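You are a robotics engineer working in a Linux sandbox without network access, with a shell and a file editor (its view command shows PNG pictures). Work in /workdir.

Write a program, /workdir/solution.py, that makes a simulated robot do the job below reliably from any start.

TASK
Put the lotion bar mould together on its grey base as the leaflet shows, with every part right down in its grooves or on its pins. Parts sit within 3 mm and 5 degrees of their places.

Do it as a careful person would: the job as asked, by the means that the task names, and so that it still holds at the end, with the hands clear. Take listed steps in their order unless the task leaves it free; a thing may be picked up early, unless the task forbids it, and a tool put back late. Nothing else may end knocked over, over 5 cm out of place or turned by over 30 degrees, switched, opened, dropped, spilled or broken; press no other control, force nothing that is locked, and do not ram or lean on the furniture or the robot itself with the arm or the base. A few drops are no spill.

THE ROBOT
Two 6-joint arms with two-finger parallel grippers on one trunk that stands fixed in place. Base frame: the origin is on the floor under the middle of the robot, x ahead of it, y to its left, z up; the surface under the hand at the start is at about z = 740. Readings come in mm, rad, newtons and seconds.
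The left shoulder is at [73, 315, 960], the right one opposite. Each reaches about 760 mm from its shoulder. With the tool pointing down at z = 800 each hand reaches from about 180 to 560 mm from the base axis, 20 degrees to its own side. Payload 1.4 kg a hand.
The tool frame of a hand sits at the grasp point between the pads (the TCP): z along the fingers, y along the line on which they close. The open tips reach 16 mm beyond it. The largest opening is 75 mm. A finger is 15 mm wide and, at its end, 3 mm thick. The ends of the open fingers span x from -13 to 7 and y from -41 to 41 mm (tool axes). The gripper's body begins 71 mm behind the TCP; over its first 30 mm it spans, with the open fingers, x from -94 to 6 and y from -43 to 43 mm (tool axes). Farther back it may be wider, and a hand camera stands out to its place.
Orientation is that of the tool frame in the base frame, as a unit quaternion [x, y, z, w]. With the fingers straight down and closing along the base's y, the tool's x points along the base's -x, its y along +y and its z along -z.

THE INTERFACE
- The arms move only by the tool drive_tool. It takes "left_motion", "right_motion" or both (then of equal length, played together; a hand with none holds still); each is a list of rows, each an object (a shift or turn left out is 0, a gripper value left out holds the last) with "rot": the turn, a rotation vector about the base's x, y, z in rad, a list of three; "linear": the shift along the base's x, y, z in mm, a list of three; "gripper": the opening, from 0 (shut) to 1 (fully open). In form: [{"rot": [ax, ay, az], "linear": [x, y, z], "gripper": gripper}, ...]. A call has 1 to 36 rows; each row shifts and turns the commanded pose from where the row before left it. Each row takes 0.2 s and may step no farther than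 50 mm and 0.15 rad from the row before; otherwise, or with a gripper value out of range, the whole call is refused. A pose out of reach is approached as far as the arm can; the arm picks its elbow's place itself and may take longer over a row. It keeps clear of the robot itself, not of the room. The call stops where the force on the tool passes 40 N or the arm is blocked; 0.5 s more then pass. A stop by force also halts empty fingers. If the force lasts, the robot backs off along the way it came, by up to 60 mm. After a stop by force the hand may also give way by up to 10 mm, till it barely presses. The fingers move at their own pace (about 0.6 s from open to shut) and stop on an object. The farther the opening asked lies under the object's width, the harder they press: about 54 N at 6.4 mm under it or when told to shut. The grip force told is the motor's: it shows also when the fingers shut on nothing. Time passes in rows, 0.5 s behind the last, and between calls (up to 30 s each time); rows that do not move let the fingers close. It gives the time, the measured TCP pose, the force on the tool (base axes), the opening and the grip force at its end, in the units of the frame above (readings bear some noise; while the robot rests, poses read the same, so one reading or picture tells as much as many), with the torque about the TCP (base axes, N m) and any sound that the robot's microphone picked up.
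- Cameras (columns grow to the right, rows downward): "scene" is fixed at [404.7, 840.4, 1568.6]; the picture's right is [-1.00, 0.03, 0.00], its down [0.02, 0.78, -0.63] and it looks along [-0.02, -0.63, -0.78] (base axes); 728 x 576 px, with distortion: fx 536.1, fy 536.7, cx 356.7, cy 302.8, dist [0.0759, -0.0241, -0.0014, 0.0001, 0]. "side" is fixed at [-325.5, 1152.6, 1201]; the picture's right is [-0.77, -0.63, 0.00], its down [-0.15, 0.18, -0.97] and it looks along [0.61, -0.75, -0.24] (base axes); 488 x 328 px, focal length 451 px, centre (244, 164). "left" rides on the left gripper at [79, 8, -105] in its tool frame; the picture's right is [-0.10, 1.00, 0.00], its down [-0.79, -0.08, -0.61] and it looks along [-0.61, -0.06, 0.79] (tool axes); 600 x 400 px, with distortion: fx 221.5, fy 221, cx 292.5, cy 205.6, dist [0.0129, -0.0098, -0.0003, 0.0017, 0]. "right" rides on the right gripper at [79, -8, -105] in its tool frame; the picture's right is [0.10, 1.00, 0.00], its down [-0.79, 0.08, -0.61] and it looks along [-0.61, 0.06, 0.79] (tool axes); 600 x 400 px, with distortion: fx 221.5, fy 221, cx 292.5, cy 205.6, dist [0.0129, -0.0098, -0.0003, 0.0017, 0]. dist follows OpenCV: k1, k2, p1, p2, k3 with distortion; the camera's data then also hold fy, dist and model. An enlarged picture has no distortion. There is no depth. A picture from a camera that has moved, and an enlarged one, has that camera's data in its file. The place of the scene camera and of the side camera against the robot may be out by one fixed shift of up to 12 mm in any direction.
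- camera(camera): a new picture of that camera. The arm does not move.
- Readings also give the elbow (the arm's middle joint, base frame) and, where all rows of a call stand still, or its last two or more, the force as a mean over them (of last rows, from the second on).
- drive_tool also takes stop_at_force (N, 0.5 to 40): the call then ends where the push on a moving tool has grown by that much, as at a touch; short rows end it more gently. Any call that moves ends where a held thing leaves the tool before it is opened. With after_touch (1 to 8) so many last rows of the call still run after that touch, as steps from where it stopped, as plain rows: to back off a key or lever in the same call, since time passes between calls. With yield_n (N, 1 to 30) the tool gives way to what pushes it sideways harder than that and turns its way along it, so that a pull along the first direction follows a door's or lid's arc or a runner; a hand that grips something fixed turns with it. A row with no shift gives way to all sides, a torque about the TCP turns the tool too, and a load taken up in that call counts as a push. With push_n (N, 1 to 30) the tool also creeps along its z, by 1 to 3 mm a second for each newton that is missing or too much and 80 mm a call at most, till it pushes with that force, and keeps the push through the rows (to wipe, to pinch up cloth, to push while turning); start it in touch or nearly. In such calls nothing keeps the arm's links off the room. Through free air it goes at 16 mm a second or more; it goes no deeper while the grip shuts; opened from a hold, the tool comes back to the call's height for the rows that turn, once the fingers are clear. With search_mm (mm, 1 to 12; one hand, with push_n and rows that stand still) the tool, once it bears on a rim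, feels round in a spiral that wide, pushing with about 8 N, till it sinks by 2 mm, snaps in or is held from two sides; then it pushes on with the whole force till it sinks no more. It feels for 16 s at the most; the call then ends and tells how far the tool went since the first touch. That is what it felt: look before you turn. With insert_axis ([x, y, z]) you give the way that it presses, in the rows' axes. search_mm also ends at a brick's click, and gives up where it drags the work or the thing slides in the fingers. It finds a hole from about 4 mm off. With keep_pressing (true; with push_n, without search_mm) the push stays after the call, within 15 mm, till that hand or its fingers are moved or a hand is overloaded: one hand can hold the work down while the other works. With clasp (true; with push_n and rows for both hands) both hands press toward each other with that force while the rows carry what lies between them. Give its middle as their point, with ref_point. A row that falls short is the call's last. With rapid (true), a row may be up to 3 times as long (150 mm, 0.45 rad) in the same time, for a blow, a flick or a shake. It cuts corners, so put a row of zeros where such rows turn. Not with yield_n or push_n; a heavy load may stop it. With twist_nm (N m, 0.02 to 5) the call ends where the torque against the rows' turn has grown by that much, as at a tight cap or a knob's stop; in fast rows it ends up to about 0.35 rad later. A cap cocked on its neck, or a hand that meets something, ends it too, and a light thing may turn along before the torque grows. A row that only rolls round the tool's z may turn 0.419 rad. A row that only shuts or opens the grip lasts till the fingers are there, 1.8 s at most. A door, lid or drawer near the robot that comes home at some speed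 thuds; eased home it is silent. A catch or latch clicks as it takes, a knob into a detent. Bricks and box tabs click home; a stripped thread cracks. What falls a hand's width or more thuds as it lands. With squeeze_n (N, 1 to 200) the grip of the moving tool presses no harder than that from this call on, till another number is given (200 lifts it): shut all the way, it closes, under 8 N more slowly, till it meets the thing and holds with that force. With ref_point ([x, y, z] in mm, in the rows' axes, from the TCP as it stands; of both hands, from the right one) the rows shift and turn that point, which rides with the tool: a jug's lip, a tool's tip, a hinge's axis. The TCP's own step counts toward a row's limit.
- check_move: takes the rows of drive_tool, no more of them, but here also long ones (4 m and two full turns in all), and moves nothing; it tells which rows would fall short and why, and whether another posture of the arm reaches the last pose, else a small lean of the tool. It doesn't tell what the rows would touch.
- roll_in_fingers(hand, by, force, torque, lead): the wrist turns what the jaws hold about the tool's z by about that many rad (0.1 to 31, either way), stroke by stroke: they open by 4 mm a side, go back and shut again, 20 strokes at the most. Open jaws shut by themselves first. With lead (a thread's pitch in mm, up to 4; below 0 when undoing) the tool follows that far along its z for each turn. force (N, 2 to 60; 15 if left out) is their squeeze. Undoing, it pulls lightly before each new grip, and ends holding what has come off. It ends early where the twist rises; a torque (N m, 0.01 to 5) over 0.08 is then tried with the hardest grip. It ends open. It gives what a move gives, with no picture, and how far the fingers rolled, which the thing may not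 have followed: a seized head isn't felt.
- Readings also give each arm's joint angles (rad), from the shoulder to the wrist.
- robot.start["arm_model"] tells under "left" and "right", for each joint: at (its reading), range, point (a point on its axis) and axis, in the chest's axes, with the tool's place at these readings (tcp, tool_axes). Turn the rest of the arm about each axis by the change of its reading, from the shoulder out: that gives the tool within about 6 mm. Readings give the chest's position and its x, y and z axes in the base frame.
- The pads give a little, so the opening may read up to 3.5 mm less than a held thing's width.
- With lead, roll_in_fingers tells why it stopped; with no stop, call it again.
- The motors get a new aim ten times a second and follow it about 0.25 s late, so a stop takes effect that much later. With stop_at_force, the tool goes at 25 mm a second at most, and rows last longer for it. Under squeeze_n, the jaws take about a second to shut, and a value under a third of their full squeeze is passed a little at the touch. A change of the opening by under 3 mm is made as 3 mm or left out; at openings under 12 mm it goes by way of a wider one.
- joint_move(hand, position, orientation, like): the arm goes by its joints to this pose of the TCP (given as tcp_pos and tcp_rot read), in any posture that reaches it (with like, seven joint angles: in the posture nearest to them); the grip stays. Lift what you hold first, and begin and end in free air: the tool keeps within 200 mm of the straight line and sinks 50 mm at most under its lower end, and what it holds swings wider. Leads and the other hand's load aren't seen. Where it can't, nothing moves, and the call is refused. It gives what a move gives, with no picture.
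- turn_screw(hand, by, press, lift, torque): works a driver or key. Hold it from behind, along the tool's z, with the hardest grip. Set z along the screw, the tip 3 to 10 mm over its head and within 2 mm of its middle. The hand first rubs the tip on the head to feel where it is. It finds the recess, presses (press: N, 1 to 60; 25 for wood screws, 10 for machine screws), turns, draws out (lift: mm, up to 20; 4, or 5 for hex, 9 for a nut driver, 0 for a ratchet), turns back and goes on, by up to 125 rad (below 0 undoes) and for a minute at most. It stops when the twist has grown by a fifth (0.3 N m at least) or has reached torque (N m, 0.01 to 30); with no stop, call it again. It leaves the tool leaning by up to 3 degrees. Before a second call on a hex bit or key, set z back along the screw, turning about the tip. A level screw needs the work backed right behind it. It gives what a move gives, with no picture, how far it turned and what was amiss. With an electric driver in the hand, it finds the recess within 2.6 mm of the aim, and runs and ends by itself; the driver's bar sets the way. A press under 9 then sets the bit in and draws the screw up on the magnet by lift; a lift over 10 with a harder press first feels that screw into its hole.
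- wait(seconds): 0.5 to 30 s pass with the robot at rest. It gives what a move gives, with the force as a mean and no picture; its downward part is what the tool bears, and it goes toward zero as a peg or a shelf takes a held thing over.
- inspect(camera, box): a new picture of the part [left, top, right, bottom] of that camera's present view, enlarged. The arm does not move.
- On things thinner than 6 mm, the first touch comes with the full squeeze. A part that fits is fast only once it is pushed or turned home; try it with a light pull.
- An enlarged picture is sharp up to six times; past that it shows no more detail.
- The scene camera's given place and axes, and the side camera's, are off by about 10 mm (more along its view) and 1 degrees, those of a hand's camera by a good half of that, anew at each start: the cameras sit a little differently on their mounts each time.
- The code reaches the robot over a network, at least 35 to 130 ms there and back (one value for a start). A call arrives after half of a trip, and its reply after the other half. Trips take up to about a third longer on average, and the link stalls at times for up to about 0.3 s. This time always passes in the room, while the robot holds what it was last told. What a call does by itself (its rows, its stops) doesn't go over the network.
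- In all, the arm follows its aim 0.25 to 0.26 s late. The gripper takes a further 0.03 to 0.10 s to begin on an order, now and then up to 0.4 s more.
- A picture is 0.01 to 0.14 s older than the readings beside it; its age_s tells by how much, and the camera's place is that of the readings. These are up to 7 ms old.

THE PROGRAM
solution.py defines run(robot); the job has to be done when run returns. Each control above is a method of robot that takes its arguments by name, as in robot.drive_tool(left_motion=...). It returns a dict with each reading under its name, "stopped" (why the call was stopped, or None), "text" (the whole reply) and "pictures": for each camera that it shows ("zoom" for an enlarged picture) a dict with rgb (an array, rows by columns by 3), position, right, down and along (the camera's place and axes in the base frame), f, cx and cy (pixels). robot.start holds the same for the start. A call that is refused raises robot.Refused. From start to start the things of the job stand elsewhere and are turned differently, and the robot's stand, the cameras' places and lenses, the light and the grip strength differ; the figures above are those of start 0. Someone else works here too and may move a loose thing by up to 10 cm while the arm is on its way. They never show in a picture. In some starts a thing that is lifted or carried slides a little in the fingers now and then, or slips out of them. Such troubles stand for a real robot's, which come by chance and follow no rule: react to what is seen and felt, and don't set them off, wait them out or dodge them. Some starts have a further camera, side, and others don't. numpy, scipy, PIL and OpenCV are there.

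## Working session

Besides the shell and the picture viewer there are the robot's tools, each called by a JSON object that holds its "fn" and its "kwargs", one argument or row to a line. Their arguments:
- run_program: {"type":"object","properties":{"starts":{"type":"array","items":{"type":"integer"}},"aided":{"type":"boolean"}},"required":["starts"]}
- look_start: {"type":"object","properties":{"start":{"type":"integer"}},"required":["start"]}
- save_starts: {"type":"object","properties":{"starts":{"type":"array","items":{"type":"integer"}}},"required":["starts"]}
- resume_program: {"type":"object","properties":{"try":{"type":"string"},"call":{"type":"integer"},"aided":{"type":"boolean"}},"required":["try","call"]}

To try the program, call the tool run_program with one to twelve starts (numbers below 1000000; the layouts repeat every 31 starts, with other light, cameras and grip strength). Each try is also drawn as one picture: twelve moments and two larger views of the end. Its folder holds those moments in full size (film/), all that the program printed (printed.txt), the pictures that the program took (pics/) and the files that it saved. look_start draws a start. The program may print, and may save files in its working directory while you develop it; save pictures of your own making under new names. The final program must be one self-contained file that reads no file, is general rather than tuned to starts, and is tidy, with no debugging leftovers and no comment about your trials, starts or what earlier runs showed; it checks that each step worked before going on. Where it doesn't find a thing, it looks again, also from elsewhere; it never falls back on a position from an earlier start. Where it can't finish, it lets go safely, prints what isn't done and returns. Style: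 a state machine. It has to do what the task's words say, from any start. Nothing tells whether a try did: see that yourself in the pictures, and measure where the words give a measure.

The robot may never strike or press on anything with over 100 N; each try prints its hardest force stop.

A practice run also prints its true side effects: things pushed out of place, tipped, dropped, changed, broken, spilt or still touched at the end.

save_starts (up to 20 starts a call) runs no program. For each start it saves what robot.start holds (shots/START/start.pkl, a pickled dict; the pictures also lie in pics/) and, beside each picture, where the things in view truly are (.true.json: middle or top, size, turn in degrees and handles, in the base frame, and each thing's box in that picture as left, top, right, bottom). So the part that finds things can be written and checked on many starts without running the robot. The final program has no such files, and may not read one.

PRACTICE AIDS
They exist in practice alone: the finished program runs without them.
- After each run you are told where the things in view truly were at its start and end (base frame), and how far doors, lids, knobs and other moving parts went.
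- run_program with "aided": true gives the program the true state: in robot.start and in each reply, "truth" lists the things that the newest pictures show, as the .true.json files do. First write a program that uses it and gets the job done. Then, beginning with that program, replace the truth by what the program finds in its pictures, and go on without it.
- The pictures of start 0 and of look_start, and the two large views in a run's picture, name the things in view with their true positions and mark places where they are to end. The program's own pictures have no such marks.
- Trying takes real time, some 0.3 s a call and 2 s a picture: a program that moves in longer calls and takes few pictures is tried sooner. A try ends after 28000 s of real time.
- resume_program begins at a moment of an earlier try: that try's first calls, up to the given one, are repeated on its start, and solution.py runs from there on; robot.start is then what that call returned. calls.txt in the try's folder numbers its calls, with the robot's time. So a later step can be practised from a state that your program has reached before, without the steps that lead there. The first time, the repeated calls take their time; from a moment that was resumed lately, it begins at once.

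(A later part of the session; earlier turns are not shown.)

```bash
cd /workdir; cat src/f_scene.py
```

```text
# ------------------------------------------------------------------ searching a picture for a shape

class EdgeField:
    """The directions of those edges in a view that known things do not explain, blurred more and less."""

    def __init__(self, view, known=None, scale=1.1):
        self.view = view
        across, down = (cv2.Sobel(view.image, cv2.CV_32F, *order) / 8 for order in ((1, 0), (0, 1)))
        cosine, sine = (across ** 2 - down ** 2).sum(2), 2 * (across * down).sum(2)
        power = np.hypot(cosine, sine)
        edges = cv2.Canny(view.image.astype(np.uint8), 10, 20, L2gradient=True) * (view.covered == 0)
        for pixel, normal in zip(known.pixels, known.normals) if known else ():
            along = 4 * normal[::-1] * (1, -1)
            cv2.line(edges, (pixel - along).round().astype(int), (pixel + along).round().astype(int), 0, 3)
        grain = cv2.medianBlur((60 * np.sqrt(power).clip(0, 4)).astype(np.uint8), 13) / 60
        clearness = np.clip(np.sqrt(power) / (1.5 + 2.5 * grain) - 0.6, 0, 1)
        doubled = np.dstack([cosine, sine]) * ((edges > 0) * clearness / (power + 1e-3))[..., None]
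        self.levels = []
        for blur in (max(2.0, 2.3 * scale), max(1.0, 0.8 * scale)):
            level = cv2.GaussianBlur(doubled, (0, 0), blur) * 2.4 * blur
            self.levels.append((level / np.maximum(1, np.linalg.norm(level, axis=2))[..., None]).astype(np.float32))

    def agreement(self, points, tangents, level):
        """From -1 to 1, how well the field runs along tangents at points; both are arrays (pose, axis, point)."""
        (x, y, z), (tx, ty, tz) = points.transpose(1, 0, 2), tangents.transpose(1, 0, 2)
        x, y = x / np.maximum(z, 1), y / np.maximum(z, 1)
        columns, rows = (v * np.float32(self.view.focal) + np.float32(c) for v, c in zip((x, y), self.view.centre))
        found = cv2.remap(self.levels[level], columns, rows, cv2.INTER_NEAREST)
        u, v = tx - x * tz, ty - y * tz
        return (found[..., 0] * (v * v - u * u) - found[..., 1] * 2 * u * v) / (u * u + v * v + 0.05)


class Template:
    """Tells how well some edge fields show a shape at many poses, given in the views' frame of reference."""

    MARKS = 110

    def __init__(self, shape, fields):
        self.shape, self.fields = shape, fields
        spans = shape.edges[:, 1] - shape.edges[:, 0]
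        weights = np.linalg.norm(spans, axis=1) ** 0.75
        marks = (np.arange(self.MARKS) + 0.5) * weights.sum() / self.MARKS
        edge = np.searchsorted(np.cumsum(weights), marks)
        self.tangents = spans[edge] / np.linalg.norm(spans[edge], axis=1)[:, None]
        self.points = shape.edges[edge, 1] - spans[edge] * ((np.cumsum(weights)[edge] - marks) / weights[edge])[:, None]
        self.on_faces = np.c_[self.points < shape.low + 1, self.points > shape.high - 1].T.astype(np.float32)

    def merit(self, turns, origins, level=0):
        """turns holds one rotation matrix for each origin, or a single one for all."""
        total = np.zeros(len(origins))
        for field in self.fields:
            seen, spots = field.view.to_camera[:3, :3] @ turns, apply(field.view.to_camera, origins)
            near = (abs(field.view.project(spots) - field.view.size / 2) < 0.6 * field.view.size).all(1)
            if near.any():
                seen, spots = seen[near if len(seen) > 1 else [0]].astype(np.float32), spots[near, :, None].astype(np.float32)
                eyes = -(seen * spots).sum(1)
                facing = np.c_[eyes < self.shape.low, eyes > self.shape.high].astype(np.float32) @ self.on_faces > 0
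                points, tangents = (seen @ v.T.astype(np.float32) for v in (self.points, self.tangents))
                agreement = field.agreement(spots + points, tangents, level)
                total[near] += (agreement * facing).sum(1) / np.sqrt(facing.sum(1) + 1)
        return total

    def best_of(self, found, count, apart):
        """The best few distinct poses among pairs of merit and pose."""
        places = []
        for _, place in sorted(found, key=lambda entry: -entry[0]):
            if len(places) < count and all(gap_between(place, other, self.shape.corners) > apart for other in places):
                places.append(place)
        return places

    def scan(self, attitudes, spots, rest_height, count):
        """The best poses among all attitudes at all spots (x, y)."""
        found = []
        for attitude in attitudes:
            origins = np.c_[spots, rest_height(attitude)] + attitude[:3, 3]
            merit = self.merit(attitude[None, :3, :3], origins)
            found += [(merit[k], shift(*origins[k] - attitude[:3, 3]) @ attitude) for k in np.argsort(-merit)[:8]]
        return self.best_of(found, count, 16)

    def refine(self, place, penalty, rng):
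        """Improve a pose by random draws that close in on the best ones. Returns merit and pose."""
        middle, axis = apply(place, self.shape.middle), place[:3, :3] @ self.shape.axis
        covariance = np.diag(spread((3, 3, 5), 0.3 * 1000 / np.linalg.norm(self.shape.high - self.shape.low) + 1.5) ** 2)
        covariance[:3, :3] += 4 ** 2 * np.outer(axis, axis)
        covariance[3:, 3:] += (10 * DEG) ** 2 * np.outer(axis, axis)
        mean = np.zeros(6)
        for level in (0, 0, 0, 1, 1, 1, 1, 1):
            draws = np.r_[[mean], rng.multivariate_normal(mean, covariance, 300)]
            turns = Rotation.from_rotvec(draws[:, 3:]).as_matrix() @ place[:3, :3]
            origins = middle + draws[:, :3] - turns @ self.shape.middle
            merit = self.merit(turns, origins, level) - penalty(turns, origins)
            order = np.argsort(-merit)
            mean, covariance = draws[order[:3]].mean(0), 0.7 * np.cov(draws[order[:24]].T) + 0.3 * covariance
        return merit[order[0]], pose(origins[order[0]], turn_of(turns[order[0]]))


def attitudes_of(shape):
    """Ways in which a part may have come to rest, each with its middle over the origin."""
    if shape is POST:
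        turns = [turned(z=heading) @ turned(y=pitch) for pitch, step, end in ((0, 15, 90), (90, 10, 180), (40, 20, 360))
                 for heading in range(0, end, step)]
    else:
        rolls = range(0, 180, 30 if shape in (TEAL, PINK) else 45)
        turns = [turned(z=heading) @ turned(roll) for roll in rolls for heading in range(0, 180, 5)]
    return [turn @ shift(*-shape.middle) for turn in turns]


def lookalikes(shape):
    """Moves that keep a part's rough outline but not its details."""
    if shape is POST:
        return [shift(z=POST_TOP) @ turned(180)]
    return [shape.upside_down] if shape in (TEAL, PINK) else []


def on_details(shape, points):
    """Which edge points lie on those details: a post's pin, a divider's slots."""
    if shape is POST:
        return points[:, 2] > POST_TOP + 1
    return (abs(abs(points[:, 0]) - GROOVE_AT) < 3) & (shape in (TEAL, PINK))


def grid(xs, ys):
    return np.stack(np.meshgrid(xs, ys), -1).reshape(-1, 2).astype(float)


# ------------------------------------------------------------------ the scene

def distances_to(shape, place, points):
    """The distances from some points to a solid; those over 15 mm are rough."""
    local = apply(inverse(place), points)
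    distances = np.linalg.norm(np.maximum(np.maximum(shape.low - local, local - shape.high), 0), axis=1)
    near = distances < 15
    outside = np.maximum(np.maximum(shape.boxes[:, 0] - local[near, None], local[near, None] - shape.boxes[:, 1]), 0)
    distances[near] = np.minimum(15, np.linalg.norm(outside, axis=2).min(1))
    return distances


class Scene:
    """The board, the base and the fourteen parts, as the hand cameras have seen them."""

    LEAFLET = Shape("leaflet", [], [box((200 + 0.25 * z, 450), (-230, 200), (z - 20, z + 30)) for z in range(0, 300, 50)])

    def __init__(self, belief, arms):
        self.belief, self.arms = belief, arms
        self.board = Body(belief, BOARD, None, shift(500, 0, TABLE_HEIGHT + BOARD_HEIGHT),
                          spread((300, 300, 4), (0.1, 0.1, 30)))
        self.base = Body(belief, BASE, self.board, np.eye(4), spread((1, 1, 0.05), (0.02, 0.02, 0.5)))
        self.parts = [Body(belief, shape, self.board, place, spread((0.7, 0.7, 0.2), (0.3, 0.1, 0.5)))
                      for shape, place in STOWED]
        self.camera, self.views, self.latest = None, [], None
        self.in_doubt = False

    def bodies(self):
        return [self.base, self.board] + [part for part in self.parts if not part.lost]

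    def other(self, arm):
        return self.arms[arm is self.arms[0]]

    def on_board(self, place):
        return inverse(self.board.pose()) @ place

    def photograph(self, camera, focus=None):
        """Take a whole picture, and an enlarged one around the focus if there is one."""
        self.camera, self.views = camera, [camera.picture()]
        if focus is not None:
            self.views.append(camera.picture(camera.region_around(focus)))
        pieces = [(arm, apply(inverse(camera.pose()), piece)) for arm in self.arms for piece in arm.pieces(camera)]
        for view in self.views:
            view.cover([piece for arm, piece in pieces if arm is camera.parent or piece[:, 2].min() > 20])

    def mould(self):
        return [self.base] + [part for part in self.parts if part.seat is not None and not part.lost]

    def fit(self):
        """Fit the scene to the latest pictures; tells whether they bear it out."""
        bodies = self.bodies()
        loose = [body for body in bodies if body.parent is not None and (body.deviations() > spread(1.5, 1.5)).any()]
        anchors = [body for body in bodies if body not in loose and body.parent not in loose + self.arms]
        self.latest = Fit(self.belief, self.camera, self.views, bodies)
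        self.latest.run(anchors)
        shown, match = agreement(self.mould())
        return (shown < 120 or match > 0.22) and any(
            shown > 30 and match > least for (shown, match), least in ((agreement(anchors), 0.42), (agreement(bodies), 0.55)))

    def unsettle(self, amount):
        """Allow that a hand's camera looks another way than was believed, or that things have moved."""
        if self.camera.parent:
            self.belief.loosen(self.camera.parent.columns[6:], np.full(6, amount * DEG))
        else:
            self.board.loosen((5 * amount, 5 * amount, 0), (0, 0, 0.6 * amount))
        if amount > 0.5:
            self.base.loosen((4 * amount, 4 * amount, 0), (0, 0, 1.5 * amount))

    def look(self, camera, focus=None):
        """Take pictures and update all that they show."""
        self.photograph(camera, focus)
        for body in [self.base] + self.parts:
            body.loosen((0.05, 0.05, 0.01), (0.01, 0.01, 0.03))
        held = camera.parent and camera.parent.held
        if held:
            held.loosen((0.06, 0.03, 0.06), (0.05, 0.1, 0.05))
        before = self.belief.save()
        for amount in (0, 0.5, 1.0, 2.0):
            self.unsettle(amount)
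            if self.fit():
                break
            self.belief.restore(before)
        else:
            raise Trouble("the pictures do not match the kit")
        if held:
            self.follow(held)
        self.in_doubt |= any(part.shown > 80 and part.match < 0.2 for part in self.bodies()[2:])

    def follow(self, part):
        """Take it that a held part has slid or swung between the pads, if the pictures then fit better."""
        start, place = self.belief.save(), part.local
        best, to_beat = start, part.match + 0.08
        for slide, swing in ((0, 0), (5, 0), (10, 0), (4, 9), (4, -9), (4, 19), (4, -19), (4, 31), (4, -31)):
            part.local = PAD @ shift(z=slide) @ turned(y=swing) @ inverse(PAD) @ place
            part.loosen((3, 0.2, 3.5), (0.4, 5, 0.4), inverse(part.local) @ PAD)
            if self.fit() and part.match > to_beat and gap_between(place, part.local, part.shape.corners) > 1.5:
                best, to_beat = self.belief.save(), part.match
            self.belief.restore(start)
            if to_beat > 0.64:
                break
        self.belief.restore(best)

    def jostle(self):
        """Allow for the play of the mould when something has touched it."""
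        self.base.loosen((0.25, 0.25, 0.02), (0.02, 0.02, 0.1))
        for part in self.parts:
            if part.seat is not None:
                part.rattle(part.seat, (0.5, 0.5, 0.08), (0.7, 0.7, 1.2) if part.shape is POST else (0.7, 0.05, 0.2))

    def calibrate(self, arm):
        """Find how the camera sits on the hand from its picture of the open fingers."""
        fingers = Body(self.belief, finger_outline(arm.width), arm, np.eye(4), spread(0.05, 0.03))
        view, before = arm.camera.picture(np.tile(arm.camera.frame_size, 2) * (0.2, 0.3, 0.8, 0.9)), self.belief.save()
        Fit(self.belief, arm.camera, [view], [fingers]).run([fingers])
        if fingers.match < 0.75:
            self.belief.restore(before)
        return fingers.match >= 0.75

    def placed(self, view, reference):
        """A copy of one of the latest views that has a body for its frame of reference."""
        view = copy.copy(view)
        view.to_camera = inverse(self.camera.pose()) @ reference.pose()
        return view

    def locate_base(self, reach, turn):
        """Search the latest whole picture for the base, within so many mm and degrees of its believed place."""
        base, before = self.base, self.belief.save()
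        template = Template(BASE, [EdgeField(self.placed(self.views[0], base))])
        spots = grid(*[np.arange(-reach, reach + 1, 5)] * 2)
        places = template.scan([turned(z=a) for a in range(-turn, turn + 1, 4)], spots, lambda _: np.zeros(len(spots)), 4)
        for place in places:
            self.belief.observe(base.against(self.camera), np.r_[place[:3, 3], turn_of(place)], spread(8, 3))
            if self.fit() and agreement(self.mould())[1] > 0.5 and not self.board.refuted():
                return True
            self.belief.restore(before)
        return False

    def clearances(self, points, without=()):
        """The distances from some points to the nearest of the table, the leaflet and the things on the board."""
        board = self.board.pose()
        gaps = [apply(inverse(board), points)[:, 2] + BOARD_HEIGHT, distances_to(self.LEAFLET, board, points)]
        return np.min(gaps + [distances_to(body.shape, body.pose(), points) for body in self.bodies()
                              if body not in without and body.parent not in self.arms], 0)

    def clearance(self, points, without=()):
        return self.clearances(points, without).min()

    def area(self, spot, half_x, half_y):
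        """The corners of a patch of the board, up to the height of the parts."""
        return apply(self.board.pose() @ shift(*spot), list(itertools.product((-half_x, half_x), (-half_y, half_y), (0, 50))))


SURVEY_SPOTS = ((0, 220), (0, 420), (0, -280), (-60, 0))

# place: on the board; match: the share of its edges that is seen; parallax: between the views of it, in degrees
Guess = namedtuple("Guess", "score place match parallax")


class Finder:
    """Searches for lost parts in views that were taken from several sides while nothing moved."""

    def __init__(self, scene):
        self.scene, self.views = scene, []

    def keep_view(self):
        """Keep the latest picture, leaving out the leaflet and whatever lies before the table."""
        view = self.scene.placed(self.scene.views[-1], self.scene.board)
        for corners in (box((215, 330), (-230, 200), (-BOARD_HEIGHT, 150)), box((-400, -195), 700, (-10, -BOARD_HEIGHT))):
            points = apply(view.to_camera, np.concatenate([np.linspace(*edge, 30) for edge in np.array(box_edges(corners))]))
            if (points[:, 2] > 40).any():
                view.covered = view.covered.copy()
                cv2.fillConvexPoly(view.covered, cv2.convexHull(view.project(points[points[:, 2] > 40]).astype(np.int32)), 1)
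        self.views.append(view)
        del self.views[len(SURVEY_SPOTS):-3]

    def _height_map(self):
        """The height above the board of whatever is uppermost, as a function of points."""
        scene = self.scene
        corner, heights = np.array([-500, -750]), np.full((750, 500), -BOARD_HEIGHT, np.float32)
        solids = [apply(scene.on_board(body.pose()), list(itertools.product(*solid.T))) for body in scene.bodies()
                  if body.parent not in scene.arms for solid in body.shape.boxes]
        for solid in sorted(solids, key=lambda points: points[:, 2].max()):
            outline = cv2.convexHull(((solid[:, :2] - corner) / 2).round().astype(np.int32))
            cv2.fillConvexPoly(heights, outline, solid[:, 2].max())

        def height_at(points):
            columns, rows = np.moveaxis(np.clip((points[..., :2] - corner) / 2 + 0.5, 0, (499, 749)).astype(int), -1, 0)
            return heights[rows, columns]
        return height_at

    def _template(self, shape, spot):
        scene, fields = self.scene, []
        shapes, places = zip(*((body.shape, scene.on_board(body.pose())) for body in scene.bodies()))
        for view in self.views:
            scale = view.focal / np.linalg.norm(apply(view.to_camera, (*spot, 0)))
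            fields.append(EdgeField(view, Samples(view, shapes, places, len(shapes)), scale))
        return Template(shape, fields)

    def _candidates(self, template, spots, attitudes):
        shape, height_at, rng = template.shape, self._height_map(), np.random.default_rng(0)
        hull = np.concatenate([np.linspace(*edge, 14) for edge in np.array(box_edges((shape.low, shape.high)))
                               if (edge[1] - edge[0]) @ shape.axis])

        def rest_height(attitude):
            middles = apply(attitude, shape.middle + np.outer((-0.3, 0, 0.3), shape.high * shape.axis))
            return np.median([height_at(spots + middle[:2]) for middle in middles], 0) - apply(attitude, shape.corners)[:, 2].min()

        def unsupported(turns, origins):
            points = origins[:, None] + hull @ turns.transpose(0, 2, 1)
            gaps = points[..., 2] - height_at(points)
            return 0.2 * np.maximum(gaps.min(1) - 1.5, 0) + 0.6 * np.clip(-gaps - 1, 0, 6).mean(1)

        seeds = template.scan(attitudes, spots, rest_height, 30)
        return template.best_of([template.refine(seed, unsupported, rng) for seed in seeds], 8, 4)

    def _has_wrong_colour(self, part):
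        """The two kinds of divider differ in little but their colour."""
        colours = [np.zeros((1, 3))]
        for view in self.views:
            points = apply(view.to_camera @ part.local, part.shape.core)
            if view.shows(points).any():
                colours.append(view.colours(view.project(points[view.shows(points)])[None])[0])
        redness = np.median(np.concatenate(colours) @ (1, -1, 0))
        return (part.shape is TEAL and redness > 20) or (part.shape is PINK and redness < -10)

    def _trial(self, part, place):
        """Fit a part from a first guess, without keeping the result."""
        scene, shape = self.scene, part.shape
        before, others = scene.belief.save(), scene.bodies()
        part.put(scene.board, place, 1.5, 1.5 + 2.5 * shape.axis)
        fit = Fit(scene.belief, scene.board, self.views, [part], others)
        fit.run([])
        details = fit.gather("weights") * on_details(shape, fit.gather("points"))
        score = (part.match - 0.4) * np.sqrt(part.shown) + details @ (fit.borne_out - 0.4) / np.sqrt(details.sum() + 1)
        rays = np.array([inverse(samples.view.to_camera)[:3, 3] - part.local[:3, 3]
                         for samples in fit.samples if samples.weights.sum() > 25]).reshape(-1, 3)
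        rays /= np.linalg.norm(rays, axis=1)[:, None]
        guess = Guess(score, part.local, part.match, np.arccos((rays @ rays.T).min(initial=1.0).clip(-1, 1)) / DEG)
        if (scene.clearances(apply(part.pose(), shape.core)) <= 0).mean() > 0.2 or self._has_wrong_colour(part):
            guess = guess._replace(score=0.0, match=0.0)
        scene.belief.restore(before)
        return guess

    def best_guess(self, part, spot, reach, attitudes):
        """The likeliest place of a part: where it was, in a seat, or in some attitude within reach of a spot."""
        scene, spots = self.scene, grid(np.arange(-200, 215, 4.5), np.arange(-560, 600, 4.5))
        spots = spots[np.linalg.norm(spots - spot, axis=1) < reach]
        places = [scene.on_board(part.pose())] + [scene.base.local @ seat for seat in dict(STEPS)[part.shape]]
        places += self._candidates(self._template(part.shape, spot), spots, attitudes)
        guesses = sorted((self._trial(part, place) for place in places), key=lambda guess: -guess.score)
        guesses += [self._trial(part, guess.place @ move) for guess in guesses[:3] for move in lookalikes(part.shape)]
        return max(guesses, key=lambda guess: guess.score)

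    def adopt(self, part, guess):
        part.put(self.scene.board, guess.place, 1.4, 1.4 + 2 * part.shape.axis)
        part.lost, part.seat = False, None
```

```bash
cd /workdir; cat src/g_plan.py; cat dev/harness.py; cat dev/brief.py; cat dev/ed.py
```

```text
# ------------------------------------------------------------------ grasps

# For fitting each shape: the height of the fingertips on it, and where along it they may take hold.
GRIP_HEIGHT = {POST: 33.0, WALL: 22.0, TEAL: 25.0, PINK: 27.0, BAR: -4.0}
GRIP_SPOTS = {POST: (-2.0,), WALL: (-14, -40, -58, 2), TEAL: (-14, -40, -58, 2), PINK: (-3, 3),
              BAR: (-14, -32, 2)}
LEANS = (12, 18, 24, 29, 5, -3, -12)

# local: the tool in the part's frame; width: of the part between the fingers; depth: how far they reach down it
Grasp = namedtuple("Grasp", "cost local width depth kind")


def tool_at_tip(tip, lean):
    """The tool with its fingertips at a frame, leaning by so many degrees to point along its x."""
    return tip @ turned(y=180 - lean) @ shift(-1.8, 0, -FINGERTIP)


def tip_of(tool):
    return apply(tool, (1.8, 0, FINGERTIP))


def retreat(tool):
    """The steepest way up that keeps a part between the fingers."""
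    way = np.array([0, 0, 1.0]) - tool[2, 1] * tool[:3, 1]
    return way / np.linalg.norm(way)


def stands(shape, place):
    return max((place @ relabel)[2, 2] for relabel in shape.symmetries) > np.cos(9 * DEG)


@functools.cache
def fitting_grasps(shape):
    """Grasps from above, across the thickness, with the camera over one end."""
    grasps = []
    for (index, relabel), spot, lean in itertools.product(enumerate(shape.symmetries), GRIP_SPOTS[shape], LEANS):
        grasps.append(Grasp(0.1 * abs(spot - GRIP_SPOTS[shape][0]) + 0.012 * (lean - LEANS[0]) ** 2,
                            relabel @ tool_at_tip(shift(spot, 0, GRIP_HEIGHT[shape]), lean),
                            2 * shape.high[1], shape.high[2] - GRIP_HEIGHT[shape], (index, lean > 15)))
    return sorted(grasps, key=lambda grasp: grasp.cost)


def rescue_grasps(shape, place):
    """Grasps across any two long faces of a part."""
    size, up, grasps = shape.high - shape.low, place[2, :3], []
    middle, spots = ((0, 0, POST_TOP / 2), (0, -10, 10, -18, 18)) if shape is POST else (shape.middle, range(-72, 73, 12))
    for across, top in itertools.permutations(np.flatnonzero(shape.axis == 0)):
        if abs(up[across]) > 0.92:
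            continue
        full = min(size[top] - 0.6, 22)
        depths = (full + 4, full) if full < 10 else (full, 0.7 * full, 6.0)
        for sense, spot, depth, lean in itertools.product((1, -1), spots, depths, (0, 10, 20, 29, 38, -10, -20, -28)):
            x, z = sense * shape.axis, np.copysign(1, up[top]) * np.eye(3)[top]
            frame = pose(middle, turn_of(np.c_[x, np.cross(z, x), z]))
            tip = shift(spot, 0, size[top] / 2 - depth + PAD_HALF * abs(np.sin(lean * DEG)))
            cost = 12 + 0.03 * abs(spot) + 0.004 * (lean - 5) ** 2 + 30 / depth + 8 * up[across] ** 2
            kind = (across, sense, np.sign(lean - 5) * (1 + (lean > 25)) if shape is POST else int(spot / 40))
            grasps.append(Grasp(cost, frame @ tool_at_tip(tip, lean), size[across], depth, kind))
    return sorted(grasps, key=lambda grasp: grasp.cost)


def askew(shape, grasp, tilt):
    """The tool of a grasp, rolled about the part's length: shutting the fingers rolls the part after it."""
    pivot = shift(*apply(grasp.local, (0, 0, FINGERTIP - grasp.depth / 2)))
    return pivot @ turned(*tilt * shape.axis) @ inverse(pivot) @ grasp.local


@functools.cache
def gripper_points(side, width):
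    """Points all over the fingers, the gripper's underside and the camera."""
    points = [(79, 8 * side, -105) + 15 * np.array(list(itertools.product((-1, 0, 1), repeat=3))),
              np.array(list(itertools.product(range(-94, 9, 10), range(-50, 51, 10), (-54,))))]
    for z in np.arange(FINGERTIP, -55, -4):
        back, inner, outer = (np.interp(-z, -FINGER[:, 0], column) for column in FINGER.T[1:])
        xs = np.linspace(min(back, -PAD_HALF), PAD_HALF, int((PAD_HALF - back) / 4) + 3)
        points.append([(x, sign * (width / 2 + y), z) for x in xs for y in (inner, outer) for sign in (-1, 1)])
    return np.concatenate(points)


def strain(arm, tools, slack=0.0):
    """A cost that grows as the poses come near the limits of the arm."""
    margin = np.inf
    for tool in tools:
        margin = min(margin, arm.kinematics.margin(arm.kinematics.solve(tool)))
        if margin < 1 - 3 * slack:
            return np.inf
    return max(0.0, 20 - margin) ** 2 / 12


# ------------------------------------------------------------------ planning

# A pick starts a part on its way to a seat. A move is what the hand does next with the part that
# it holds: "fit" it, "set_down" at a rest, or "hand_over" from a pose of the tool to another grasp.
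Pick = namedtuple("Pick", "cost part arm grasp approach opening seat", defaults=[None] * 6)
Move = namedtuple("Move", "cost state goal relabel grasp", defaults=[None] * 4)


def cheapest(*options):
    return min(options, key=lambda option: option.cost)


class Planner:
    """Finds hands and grasps that bring a part to one seat, in reach and clear of all else.

    A thorough planner also takes parts askew, lays them flat, and hands them from hand to hand.
    """

    CARRY_HEIGHT, RUN_UP = 92.0, 70.0
    REST_COST, HAND_OVER_COST = 22.0, 35.0

    def __init__(self, scene, seat, thorough):
        self.scene, self.seat, self.thorough = scene, seat, thorough
        self.known = {}

    def _once(self, method, *arguments):
        key = (method.__name__, *((a.round(3) + 0.0).tobytes() if isinstance(a, np.ndarray) else a for a in arguments))
            self.known[key] = method(*arguments)

    def holding(self, arm, part, tool, opening, least=1.5, slack=0.0):
        """The cost of bringing a tool to a pose at a part, at least so many mm clear of the rest."""
        rise = max(0.0, self.CARRY_HEIGHT + 15 - tip_of(self.scene.on_board(tool))[2])
        cost = strain(arm, (tool, shift(z=rise) @ tool), slack) if tool[2, 2] < -0.3 else np.inf
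        if cost == np.inf:
            return cost
        points, way = apply(tool, gripper_points(arm.side, opening)), retreat(tool)
        gap = self.scene.clearance(points, [part])
        if gap < least - slack:
            return np.inf
        gap = min(gap + 4, self.scene.clearance(np.r_[points + 5 * way, points + 16 * way], [part]))
        return np.inf if gap < least - slack else cost + max(0.0, 6 - gap) ** 2

    def seating(self, arm, part, local, slack=0.0):
        """The move that fits a part, if it is held from above and across its thickness."""
        shape, base = part.shape, self.scene.base.pose()
        for relabel in shape.symmetries:
            hold = inverse(relabel) @ local
            if max(hold[0, 0], hold[2, 2]) < -0.78 and tip_of(hold)[0] < 25:
                if shape is BAR:
                    hold = shift(z=max(0.0, 4 - tip_of(hold)[2])) @ hold
                goals = [self.seat @ turn for turn in shape.symmetries if turn[2, 2] > 0]
                return cheapest(*(Move(self.holding(arm, part, base @ goal @ hold, 2 * shape.high[1] + 8, 1.5, slack),
                                       "fit", goal, relabel) for goal in goals))
        return Move(np.inf)

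    def meetings(self, giver):
        """Poses in which a hand can offer a part to the other, with their costs."""
        found = []
        for x, y, tilt, bearing, roll in itertools.product((340, 420), (-70, 70), (45, 30, 60), range(-30, 151, 30),
                                                           range(0, 360, 30)):
            tip = shift(x, y, self.scene.board.pose()[2, 3] + 150) @ turned(z=-giver.side * bearing)
            tool = tool_at_tip(tip @ turned(y=-tilt) @ turned(z=roll), 0)
            found.append((strain(giver, [tool]), tool))
        return sorted((entry for entry in found if entry[0] < 8), key=lambda entry: entry[0])

    def hand_over(self, giver, part, local, width):
        """The best way to pass a part to a grasp of the other hand that can fit it."""
        taker, best = self.scene.other(giver), Move(np.inf)
        fingers = cKDTree(apply(local, gripper_points(giver.side, width + 14)))
        for grasp in fitting_grasps(part.shape):
            cost = self.HAND_OVER_COST + grasp.cost + self._once(self.seating, taker, part, grasp.local).cost
            way = [grasp.local @ shift(z=-back) for back in (0, 25, self.RUN_UP)]
            points = np.concatenate([apply(tool, gripper_points(taker.side, grasp.width + 18)) for tool in way])
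            if cost > best.cost - 3 or fingers.query(points, distance_upper_bound=12)[0].min() < 12:
                continue
            for offer, tool in self._once(self.meetings, giver):
                place = tool @ inverse(local)
                tools = [place @ way[0], place @ way[2]]
                if cost + offer < best.cost - 1 and tools[0][2, 2] < -0.45 and self.is_high(part.shape, place):
                    total = cost + offer + strain(taker, tools)
                    if total < best.cost and min(giver.gap_to(taker, tool, pose_) for pose_ in tools) > 15:
                        best = Move(total, "hand_over", tool, None, grasp)
        return best

    def is_high(self, shape, place):
        return apply(self.scene.on_board(place), shape.corners)[:, 2].min() > self.CARRY_HEIGHT

    def rests(self, part):
        """Free places where a part can wait for another grasp."""
        scene, shape = self.scene, part.shape
        base, board = scene.base.pose(), scene.board.pose()
        spots = [base @ shift(x, y, BASE_TOP) for x in (-40, 10) for y in (-45, 0, 45)]
        attitudes = [np.eye(4)]
        if self.thorough:
            spots += [board @ shift(x, y) for x in (-100, -20) for y in (-250, -170, 170, 250)]
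            attitudes += [turned(90), turned(-90)] * (shape is not BAR)
        places = [base @ shift(x, 0, RIM) @ ACROSS for x in (-48, 0, 48)] if shape is BAR else []
        for spot, heading, attitude in itertools.product(spots, range(0, 180, 45), attitudes):
            corners = apply(attitude, shape.corners)
            places.append(spot @ turned(z=heading) @ shift(*-corners.mean(0)[:2], -corners[:, 2].min()) @ attitude)
        outline = np.concatenate([np.linspace(*edge, 20) for edge in np.array(box_edges((shape.low, shape.high)))])
        return [place for place in places if scene.clearance(apply(place, outline) + (0, 0, 9), [part]) > 8]

    def grasps(self, part, place):
        """All hands and grasps for a part at a place, the likeliest first."""
        upright = stands(part.shape, place)
        grasps = fitting_grasps(part.shape) * int(upright)
        if self.thorough or not upright or part.shape is BAR:
            grasps = grasps + rescue_grasps(part.shape, place)
        return [(arm, grasp) for grasp in grasps if (place @ grasp.local)[2, 2] < -0.3 for arm in self.scene.arms]

    def take(self, part, place, arm, grasp):
        """The best way to set the open fingers around a part for one grasp."""
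        best, upright = Pick(np.inf), stands(part.shape, place)
        tilts = (0, 11, -11, 22, -22) if self.thorough and (part.shape is WALL or not upright) else (0,)
        for tilt, play in itertools.product(tilts, (14, 8)):
            cost, sine = grasp.cost + 0.5 * (14 - play) + 0.8 * abs(tilt), abs(np.sin(tilt * DEG))
            if cost < best.cost and grasp.width * sine < 0.5 * grasp.depth:
                approach, opening = askew(part.shape, grasp, tilt), grasp.width + 1.2 * sine * grasp.depth + play
                cost += self.holding(arm, part, place @ approach, opening, 1.5 if grasp.depth > 14 else 0.3)
                best = cheapest(best, Pick(cost, part, arm, grasp, approach, opening, self.seat))
        return best

    def variety(self, part, place):
        """The best pick of each kind."""
        picks = {}
        for arm, grasp in self.grasps(part, place):
            known = picks.get((arm, grasp.kind), Pick(np.inf))
            if grasp.cost < known.cost - 2:
                picks[arm, grasp.kind] = cheapest(known, self.take(part, place, arm, grasp))
        return sorted((pick for pick in picks.values() if pick.cost < np.inf), key=lambda pick: pick.cost)

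    def direct(self, part, place):
        """The best pick at a place that needs no rest on its way."""
        best = Pick(np.inf)
        for arm, grasp in self.grasps(part, place):
            onward = self._once(self.seating, arm, part, grasp.local).cost if grasp.cost < best.cost else np.inf
            if grasp.cost + onward < best.cost:
                pick = self.take(part, place, arm, grasp)
                best = cheapest(best, pick._replace(cost=pick.cost + onward))
        for pick in self._once(self.variety, part, place) if self.thorough and best.cost > self.HAND_OVER_COST else []:
            if pick.cost + self.HAND_OVER_COST < best.cost - 5:
                move = self._once(self.hand_over, pick.arm, part, pick.grasp.local, pick.grasp.width)
                best = cheapest(best, pick._replace(cost=pick.cost + move.cost))
        return best

    def landings(self, arm, part, local, width, slack=0.0):
        """The moves that bring a held part to a rest, each with that rest."""
        to_base = inverse(self.scene.base.pose())
        for place, relabel in itertools.product(self._once(self.rests, part), part.shape.symmetries):
            cost = self.REST_COST + self.holding(arm, part, place @ relabel @ local, width + 8, 0.2, slack)
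            yield Move(cost, "set_down", to_base @ place @ relabel), place

    def resting(self, arm, part, local, width, bound, slack=0.0):
        """The best move to a rest from which the part can be fitted, if it costs less than a bound."""
        options, best = [], Move(np.inf)
        for move, place in self.landings(arm, part, local, width, slack):
            flat = not stands(part.shape, place)
            if flat or part.shape not in (TEAL, PINK):
                options.append((move.cost + self.HAND_OVER_COST * flat, move, place))
        for least, move, place in sorted(options, key=lambda option: option[0]):
            if least >= min(bound, best.cost - 8):
                break
            best = cheapest(best, move._replace(cost=move.cost + self._once(self.direct, part, place).cost))
        return best

    def anywhere(self, arm, part, local, width):
        """The easiest move to a rest, whatever may come after."""
        return cheapest(Move(np.inf), *(move for move, _ in self.landings(arm, part, local, width, 1.0)))

    def pick(self, parts):
        """The best start for bringing one of the parts to the seat."""
        best = cheapest(*(self.direct(part, part.pose()) for part in parts))
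        if best.cost > self.REST_COST:
            picks = [pick for part in parts for pick in self._once(self.variety, part, part.pose())]
            for pick in sorted(picks, key=lambda pick: pick.cost):
                if pick.cost + self.REST_COST < best.cost - 8:
                    move = self.resting(pick.arm, pick.part, pick.grasp.local, pick.grasp.width, best.cost - pick.cost)
                    best = cheapest(best, pick._replace(cost=pick.cost + move.cost))
        return best

    def onward(self, arm, part, local, width):
        """The best next move for a part as it has come to lie in the fingers."""
        best = self.seating(arm, part, local, 1.0)
        if best.cost > self.REST_COST + 25:
            if self.thorough:
                best = cheapest(best, self.hand_over(arm, part, local, width))
            best = cheapest(best, self.resting(arm, part, local, width, best.cost, 1.0))
        return best
"""dev only: runs prog with logging, checkpoints and overlays. config in /workdir/dev/cfg.json"""
from dbg import *
import json, sys, io, traceback, os
import prog
from prog import DEG
SHAPES={n:getattr(prog,n) for n in 'BASE POST WALL TEAL PINK BAR BOARD'.split()}
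class Proxy:
    def __init__(s,r,n): s.r=r; s.Refused=r.Refused; s.start=r.start; s.n=n; s.last=r.start; s.truth=r.start.get('truth'); s.spent={}; s.pics=[]
    def __getattr__(s,name):
        f=getattr(s.r,name)
        def g(**k):
            t=time.time(); t0=s.last.get('t',0); r=f(**k); s.n+=1; s.spent[name]=s.spent.get(name,0)+time.time()-t
            if 'left_tcp_pos' in r: s.last=r
            if r.get('truth'): s.truth=r['truth']
            if name=='inspect': s.pics=(s.pics+[r['pictures']['zoom']])[-2:]
            if r.get('stopped'): log('STOPPED',r['stopped'])
            return r
        return g
class P(pickle.Pickler):
    def persistent_id(s,o):
        if isinstance(o,Proxy): return 'robot'
        if isinstance(o,(prog.View,prog.Fit,prog.Finder)): return 'none'
        for n,v in SHAPES.items():
            if o is v: return n
class U(pickle.Unpickler):
    def persistent_load(s,i): return RB if i=='robot' else None if i=='none' else SHAPES[i]
def load(path): return U(open(path,'rb')).load()
RB=None; LOG=None; CFG={}; BEFORE=[None]
def log(*a):
    if LOG: print('[%d]'%RB.n,*a,file=LOG,flush=True)
def vec(T): return '(%s | %s)'%(' '.join('%.1f'%v for v in T[:3,3]),' '.join('%.1f'%v for v in prog.turn_of(T)/DEG))
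def wrap(cls,name,after):
    f=getattr(cls,name)
    def g(*a,**k):
        try: r=f(*a,**k)
        except prog.Trouble as e: after(e,*a,**k); raise
        after(r,*a,**k); return r
    setattr(cls,name,g)
def save_look(S,tag=''):
    ims=overlay(S.latest,1.0); W=np.concatenate([i[:576,:728] if S.camera.parent is None else i[:390,:590] for i in ims],1)
    Image.fromarray(W).save('look/%04d.jpg'%RB.n,quality=88)
    if CFG.get('raw') or S.camera.parent is None:
        pics=[dict(p,rgb=cv2.imencode('.png',np.ascontiguousarray(p['rgb']))[1]) for p in RB.pics[-len(S.views):]]
        if not os.path.exists('look/%04d.pkl'%RB.n): P(open('look/%04d.pkl'%RB.n,'wb')).dump(dict(pics=pics,scene=S,arm=S.camera.parent,before=BEFORE[0],reply={k:v for k,v in RB.last.items() if k not in('pictures','text')}))
def on_look(r,S,cam,*a,**k):
    arm=cam.parent
    log('  look',cam.name[0],'FAIL' if isinstance(r,Exception) else '',grades(S),*(['tip',prog.tip_of(prog.inverse(S.base.pose())@arm.pose()).round(1),'w%.1f'%arm.width] if arm else []),*([vec(S.base.local),RB.last[arm.name+'_ft_force']] if arm and arm.opening==0 and not arm.held else [])); save_look(S)
def on_find(r,F,part,spot,*a,**k):
    log('  guess',part.shape.name,'near',np.round(spot),'score %.1f match %.2f par %.0f'%(r.score,r.match,r.parallax),vec(r.place),'mid',prog.apply(r.place,part.shape.middle).round(0))
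    S=F.scene; b=S.belief.save(); part.put(S.board,r.place,.3,.3); fit=prog.Fit(S.belief,S.board,F.views,[part],S.bodies()); c=prog.apply(r.place,[part.shape.middle]); ims=[]
    for s,im in zip(fit.samples,overlay(fit,1.0)):
        if len(s.pixels)>5: v=s.view; ims.append(cv2.getRectSubPix(im,(400,300),tuple(np.clip(v.project(prog.apply(v.to_camera,c))[0],(200,150),v.size-(200,150)))))
    S.belief.restore(b)
    if ims: Image.fromarray(np.concatenate(ims[-4:],1)).save('look/%04d_guess%d.jpg'%(RB.n,S.parts.index(part)),quality=88)
def on_locate(r,S,*a,**k): log('  locate',S.camera.name,r,grades(S) if S.latest else ''); S.latest and save_look(S)
def on_move(r,F,*places,**k): log('  move to',vec(places[-1]),'got',vec(F.place()),'hand',vec(prog.inverse(F.part.local)@prog.turned(y=180)),'m%.2f/%d'%(F.part.match,F.part.shown),'Fz',RB.last[F.arm.name+'_ft_force'][2])
def run(robot):
    global RB,LOG
    cfg=json.load(open('/workdir/dev/cfg.json')); os.makedirs('look',exist_ok=True); os.makedirs('ck',exist_ok=True); LOG=open('log.txt','w')
    CFG.update(cfg); wrap(prog.Scene,'photograph',lambda r,S,*a,**k:BEFORE.__setitem__(0,S.belief.save())); wrap(prog.Scene,'look',on_look); wrap(prog.Finder,'best_guess',on_find); wrap(prog.Fitter,'move',on_move); wrap(prog.Scene,'locate_base',on_locate); prog.print=lambda *a:(log('PRINT',*a),print(*a))
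    if robot.start.get('t',0)>0:
        RB=Proxy(robot,int(os.path.basename(cfg['resume']).split('_')[0])); A=load(cfg['resume'])
        if cfg.get('state'): A.state=cfg['state']
    else: RB=Proxy(robot,0); A=prog.Assembly(RB)
    t0=time.time(); k=0
    if cfg.get('hook'): exec(open(cfg['hook']).read(),{'A':A,'RB':RB,'log':log,'vec':vec,'H':sys.modules[__name__],**vars(prog)})
    try:
        while A.state:
            P(open('ck/%04d_%s.pkl'%(RB.n,A.state),'wb')).dump(A)
            done=sum(p.seat is not None for p in A.scene.parts)
            if A.state==cfg.get('stop') and done>=cfg.get('stop_at',0) and k: break
            x=''
            if A.state=='pick':
                T=A.errand; x='%s %s at %s seat %s cost %.0f approach %s open %.0f depth %.0f'%(T.arm.name,T.part.shape.name,vec(A.scene.on_board(T.part.pose())),vec(T.seat),T.cost,vec(T.approach@prog.turned(y=180)),T.opening,T.grasp.depth)
            if A.state in('set_down','hand_over'): x='%s cost %.0f'%(vec(A.move.goal),A.move.cost)
            log('STATE',A.state,'t=%.0f real=%.0f'%(RB.last['t'],time.time()-t0),x); A.step(); k+=1
    except Exception as e:
        log(traceback.format_exc()); print('EXC',repr(e))
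    log('seated',' '.join(p.shape.name[0]+'%.1f'%(prog.inverse(p.seat)@p.local)[2,3] for p in A.scene.parts if p.seat is not None))
    print('calls',RB.n,'state',A.state,'seated',sum(p.seat is not None for p in A.scene.parts),'real %.0f'%(time.time()-t0),{k:round(v) for k,v in RB.spent.items()})
"""brief.py RUN [from] [to] [-l]: log without looks"""
import sys,glob,re
a=[x for x in sys.argv[1:] if x!='-l']
for d in sorted((glob.glob('/workdir/runs/'+a[0]) or glob.glob('/workdir/runs/'+a[0]+'*'))):
    print('==',d); lo=int(a[1]) if len(a)>1 else 0; hi=int(a[2]) if len(a)>2 else 1e9; n=0
    for l in open(d+'/log.txt'):
        m=re.match(r'\[(\d+)\]',l); n=int(m.group(1)) if m else n
        if not lo<=n<=hi or (' look ' in l and 'FAIL' not in l and '-l' not in sys.argv) or re.match(r'\s+[~^]+$',l) or re.search('STATE (choose|release|fit) ',l): continue
        print(l.rstrip()[:190].replace('   ',' ').replace('-0.0 ','0 ').replace('0.0 ','0 ') if 0 else re.sub(r'(?<![\d.])-?0\.0\b','0',l.rstrip()).replace('   ',' ')[:190])
def sub(f,a,b,n=1):
    f='/workdir/'+f; s=open(f).read(); assert s.count(a)>=1,(f,a); open(f,'w').write(s.replace(a,b) if n==0 else s.replace(a,b,n))
def between(f,a,b,new):
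    """replace from the start of a up to (not including) b"""
    f='/workdir/'+f; s=open(f).read(); i=s.index(a); j=s.index(b,i) if b else len(s); open(f,'w').write(s[:i]+new+s[j:])
```

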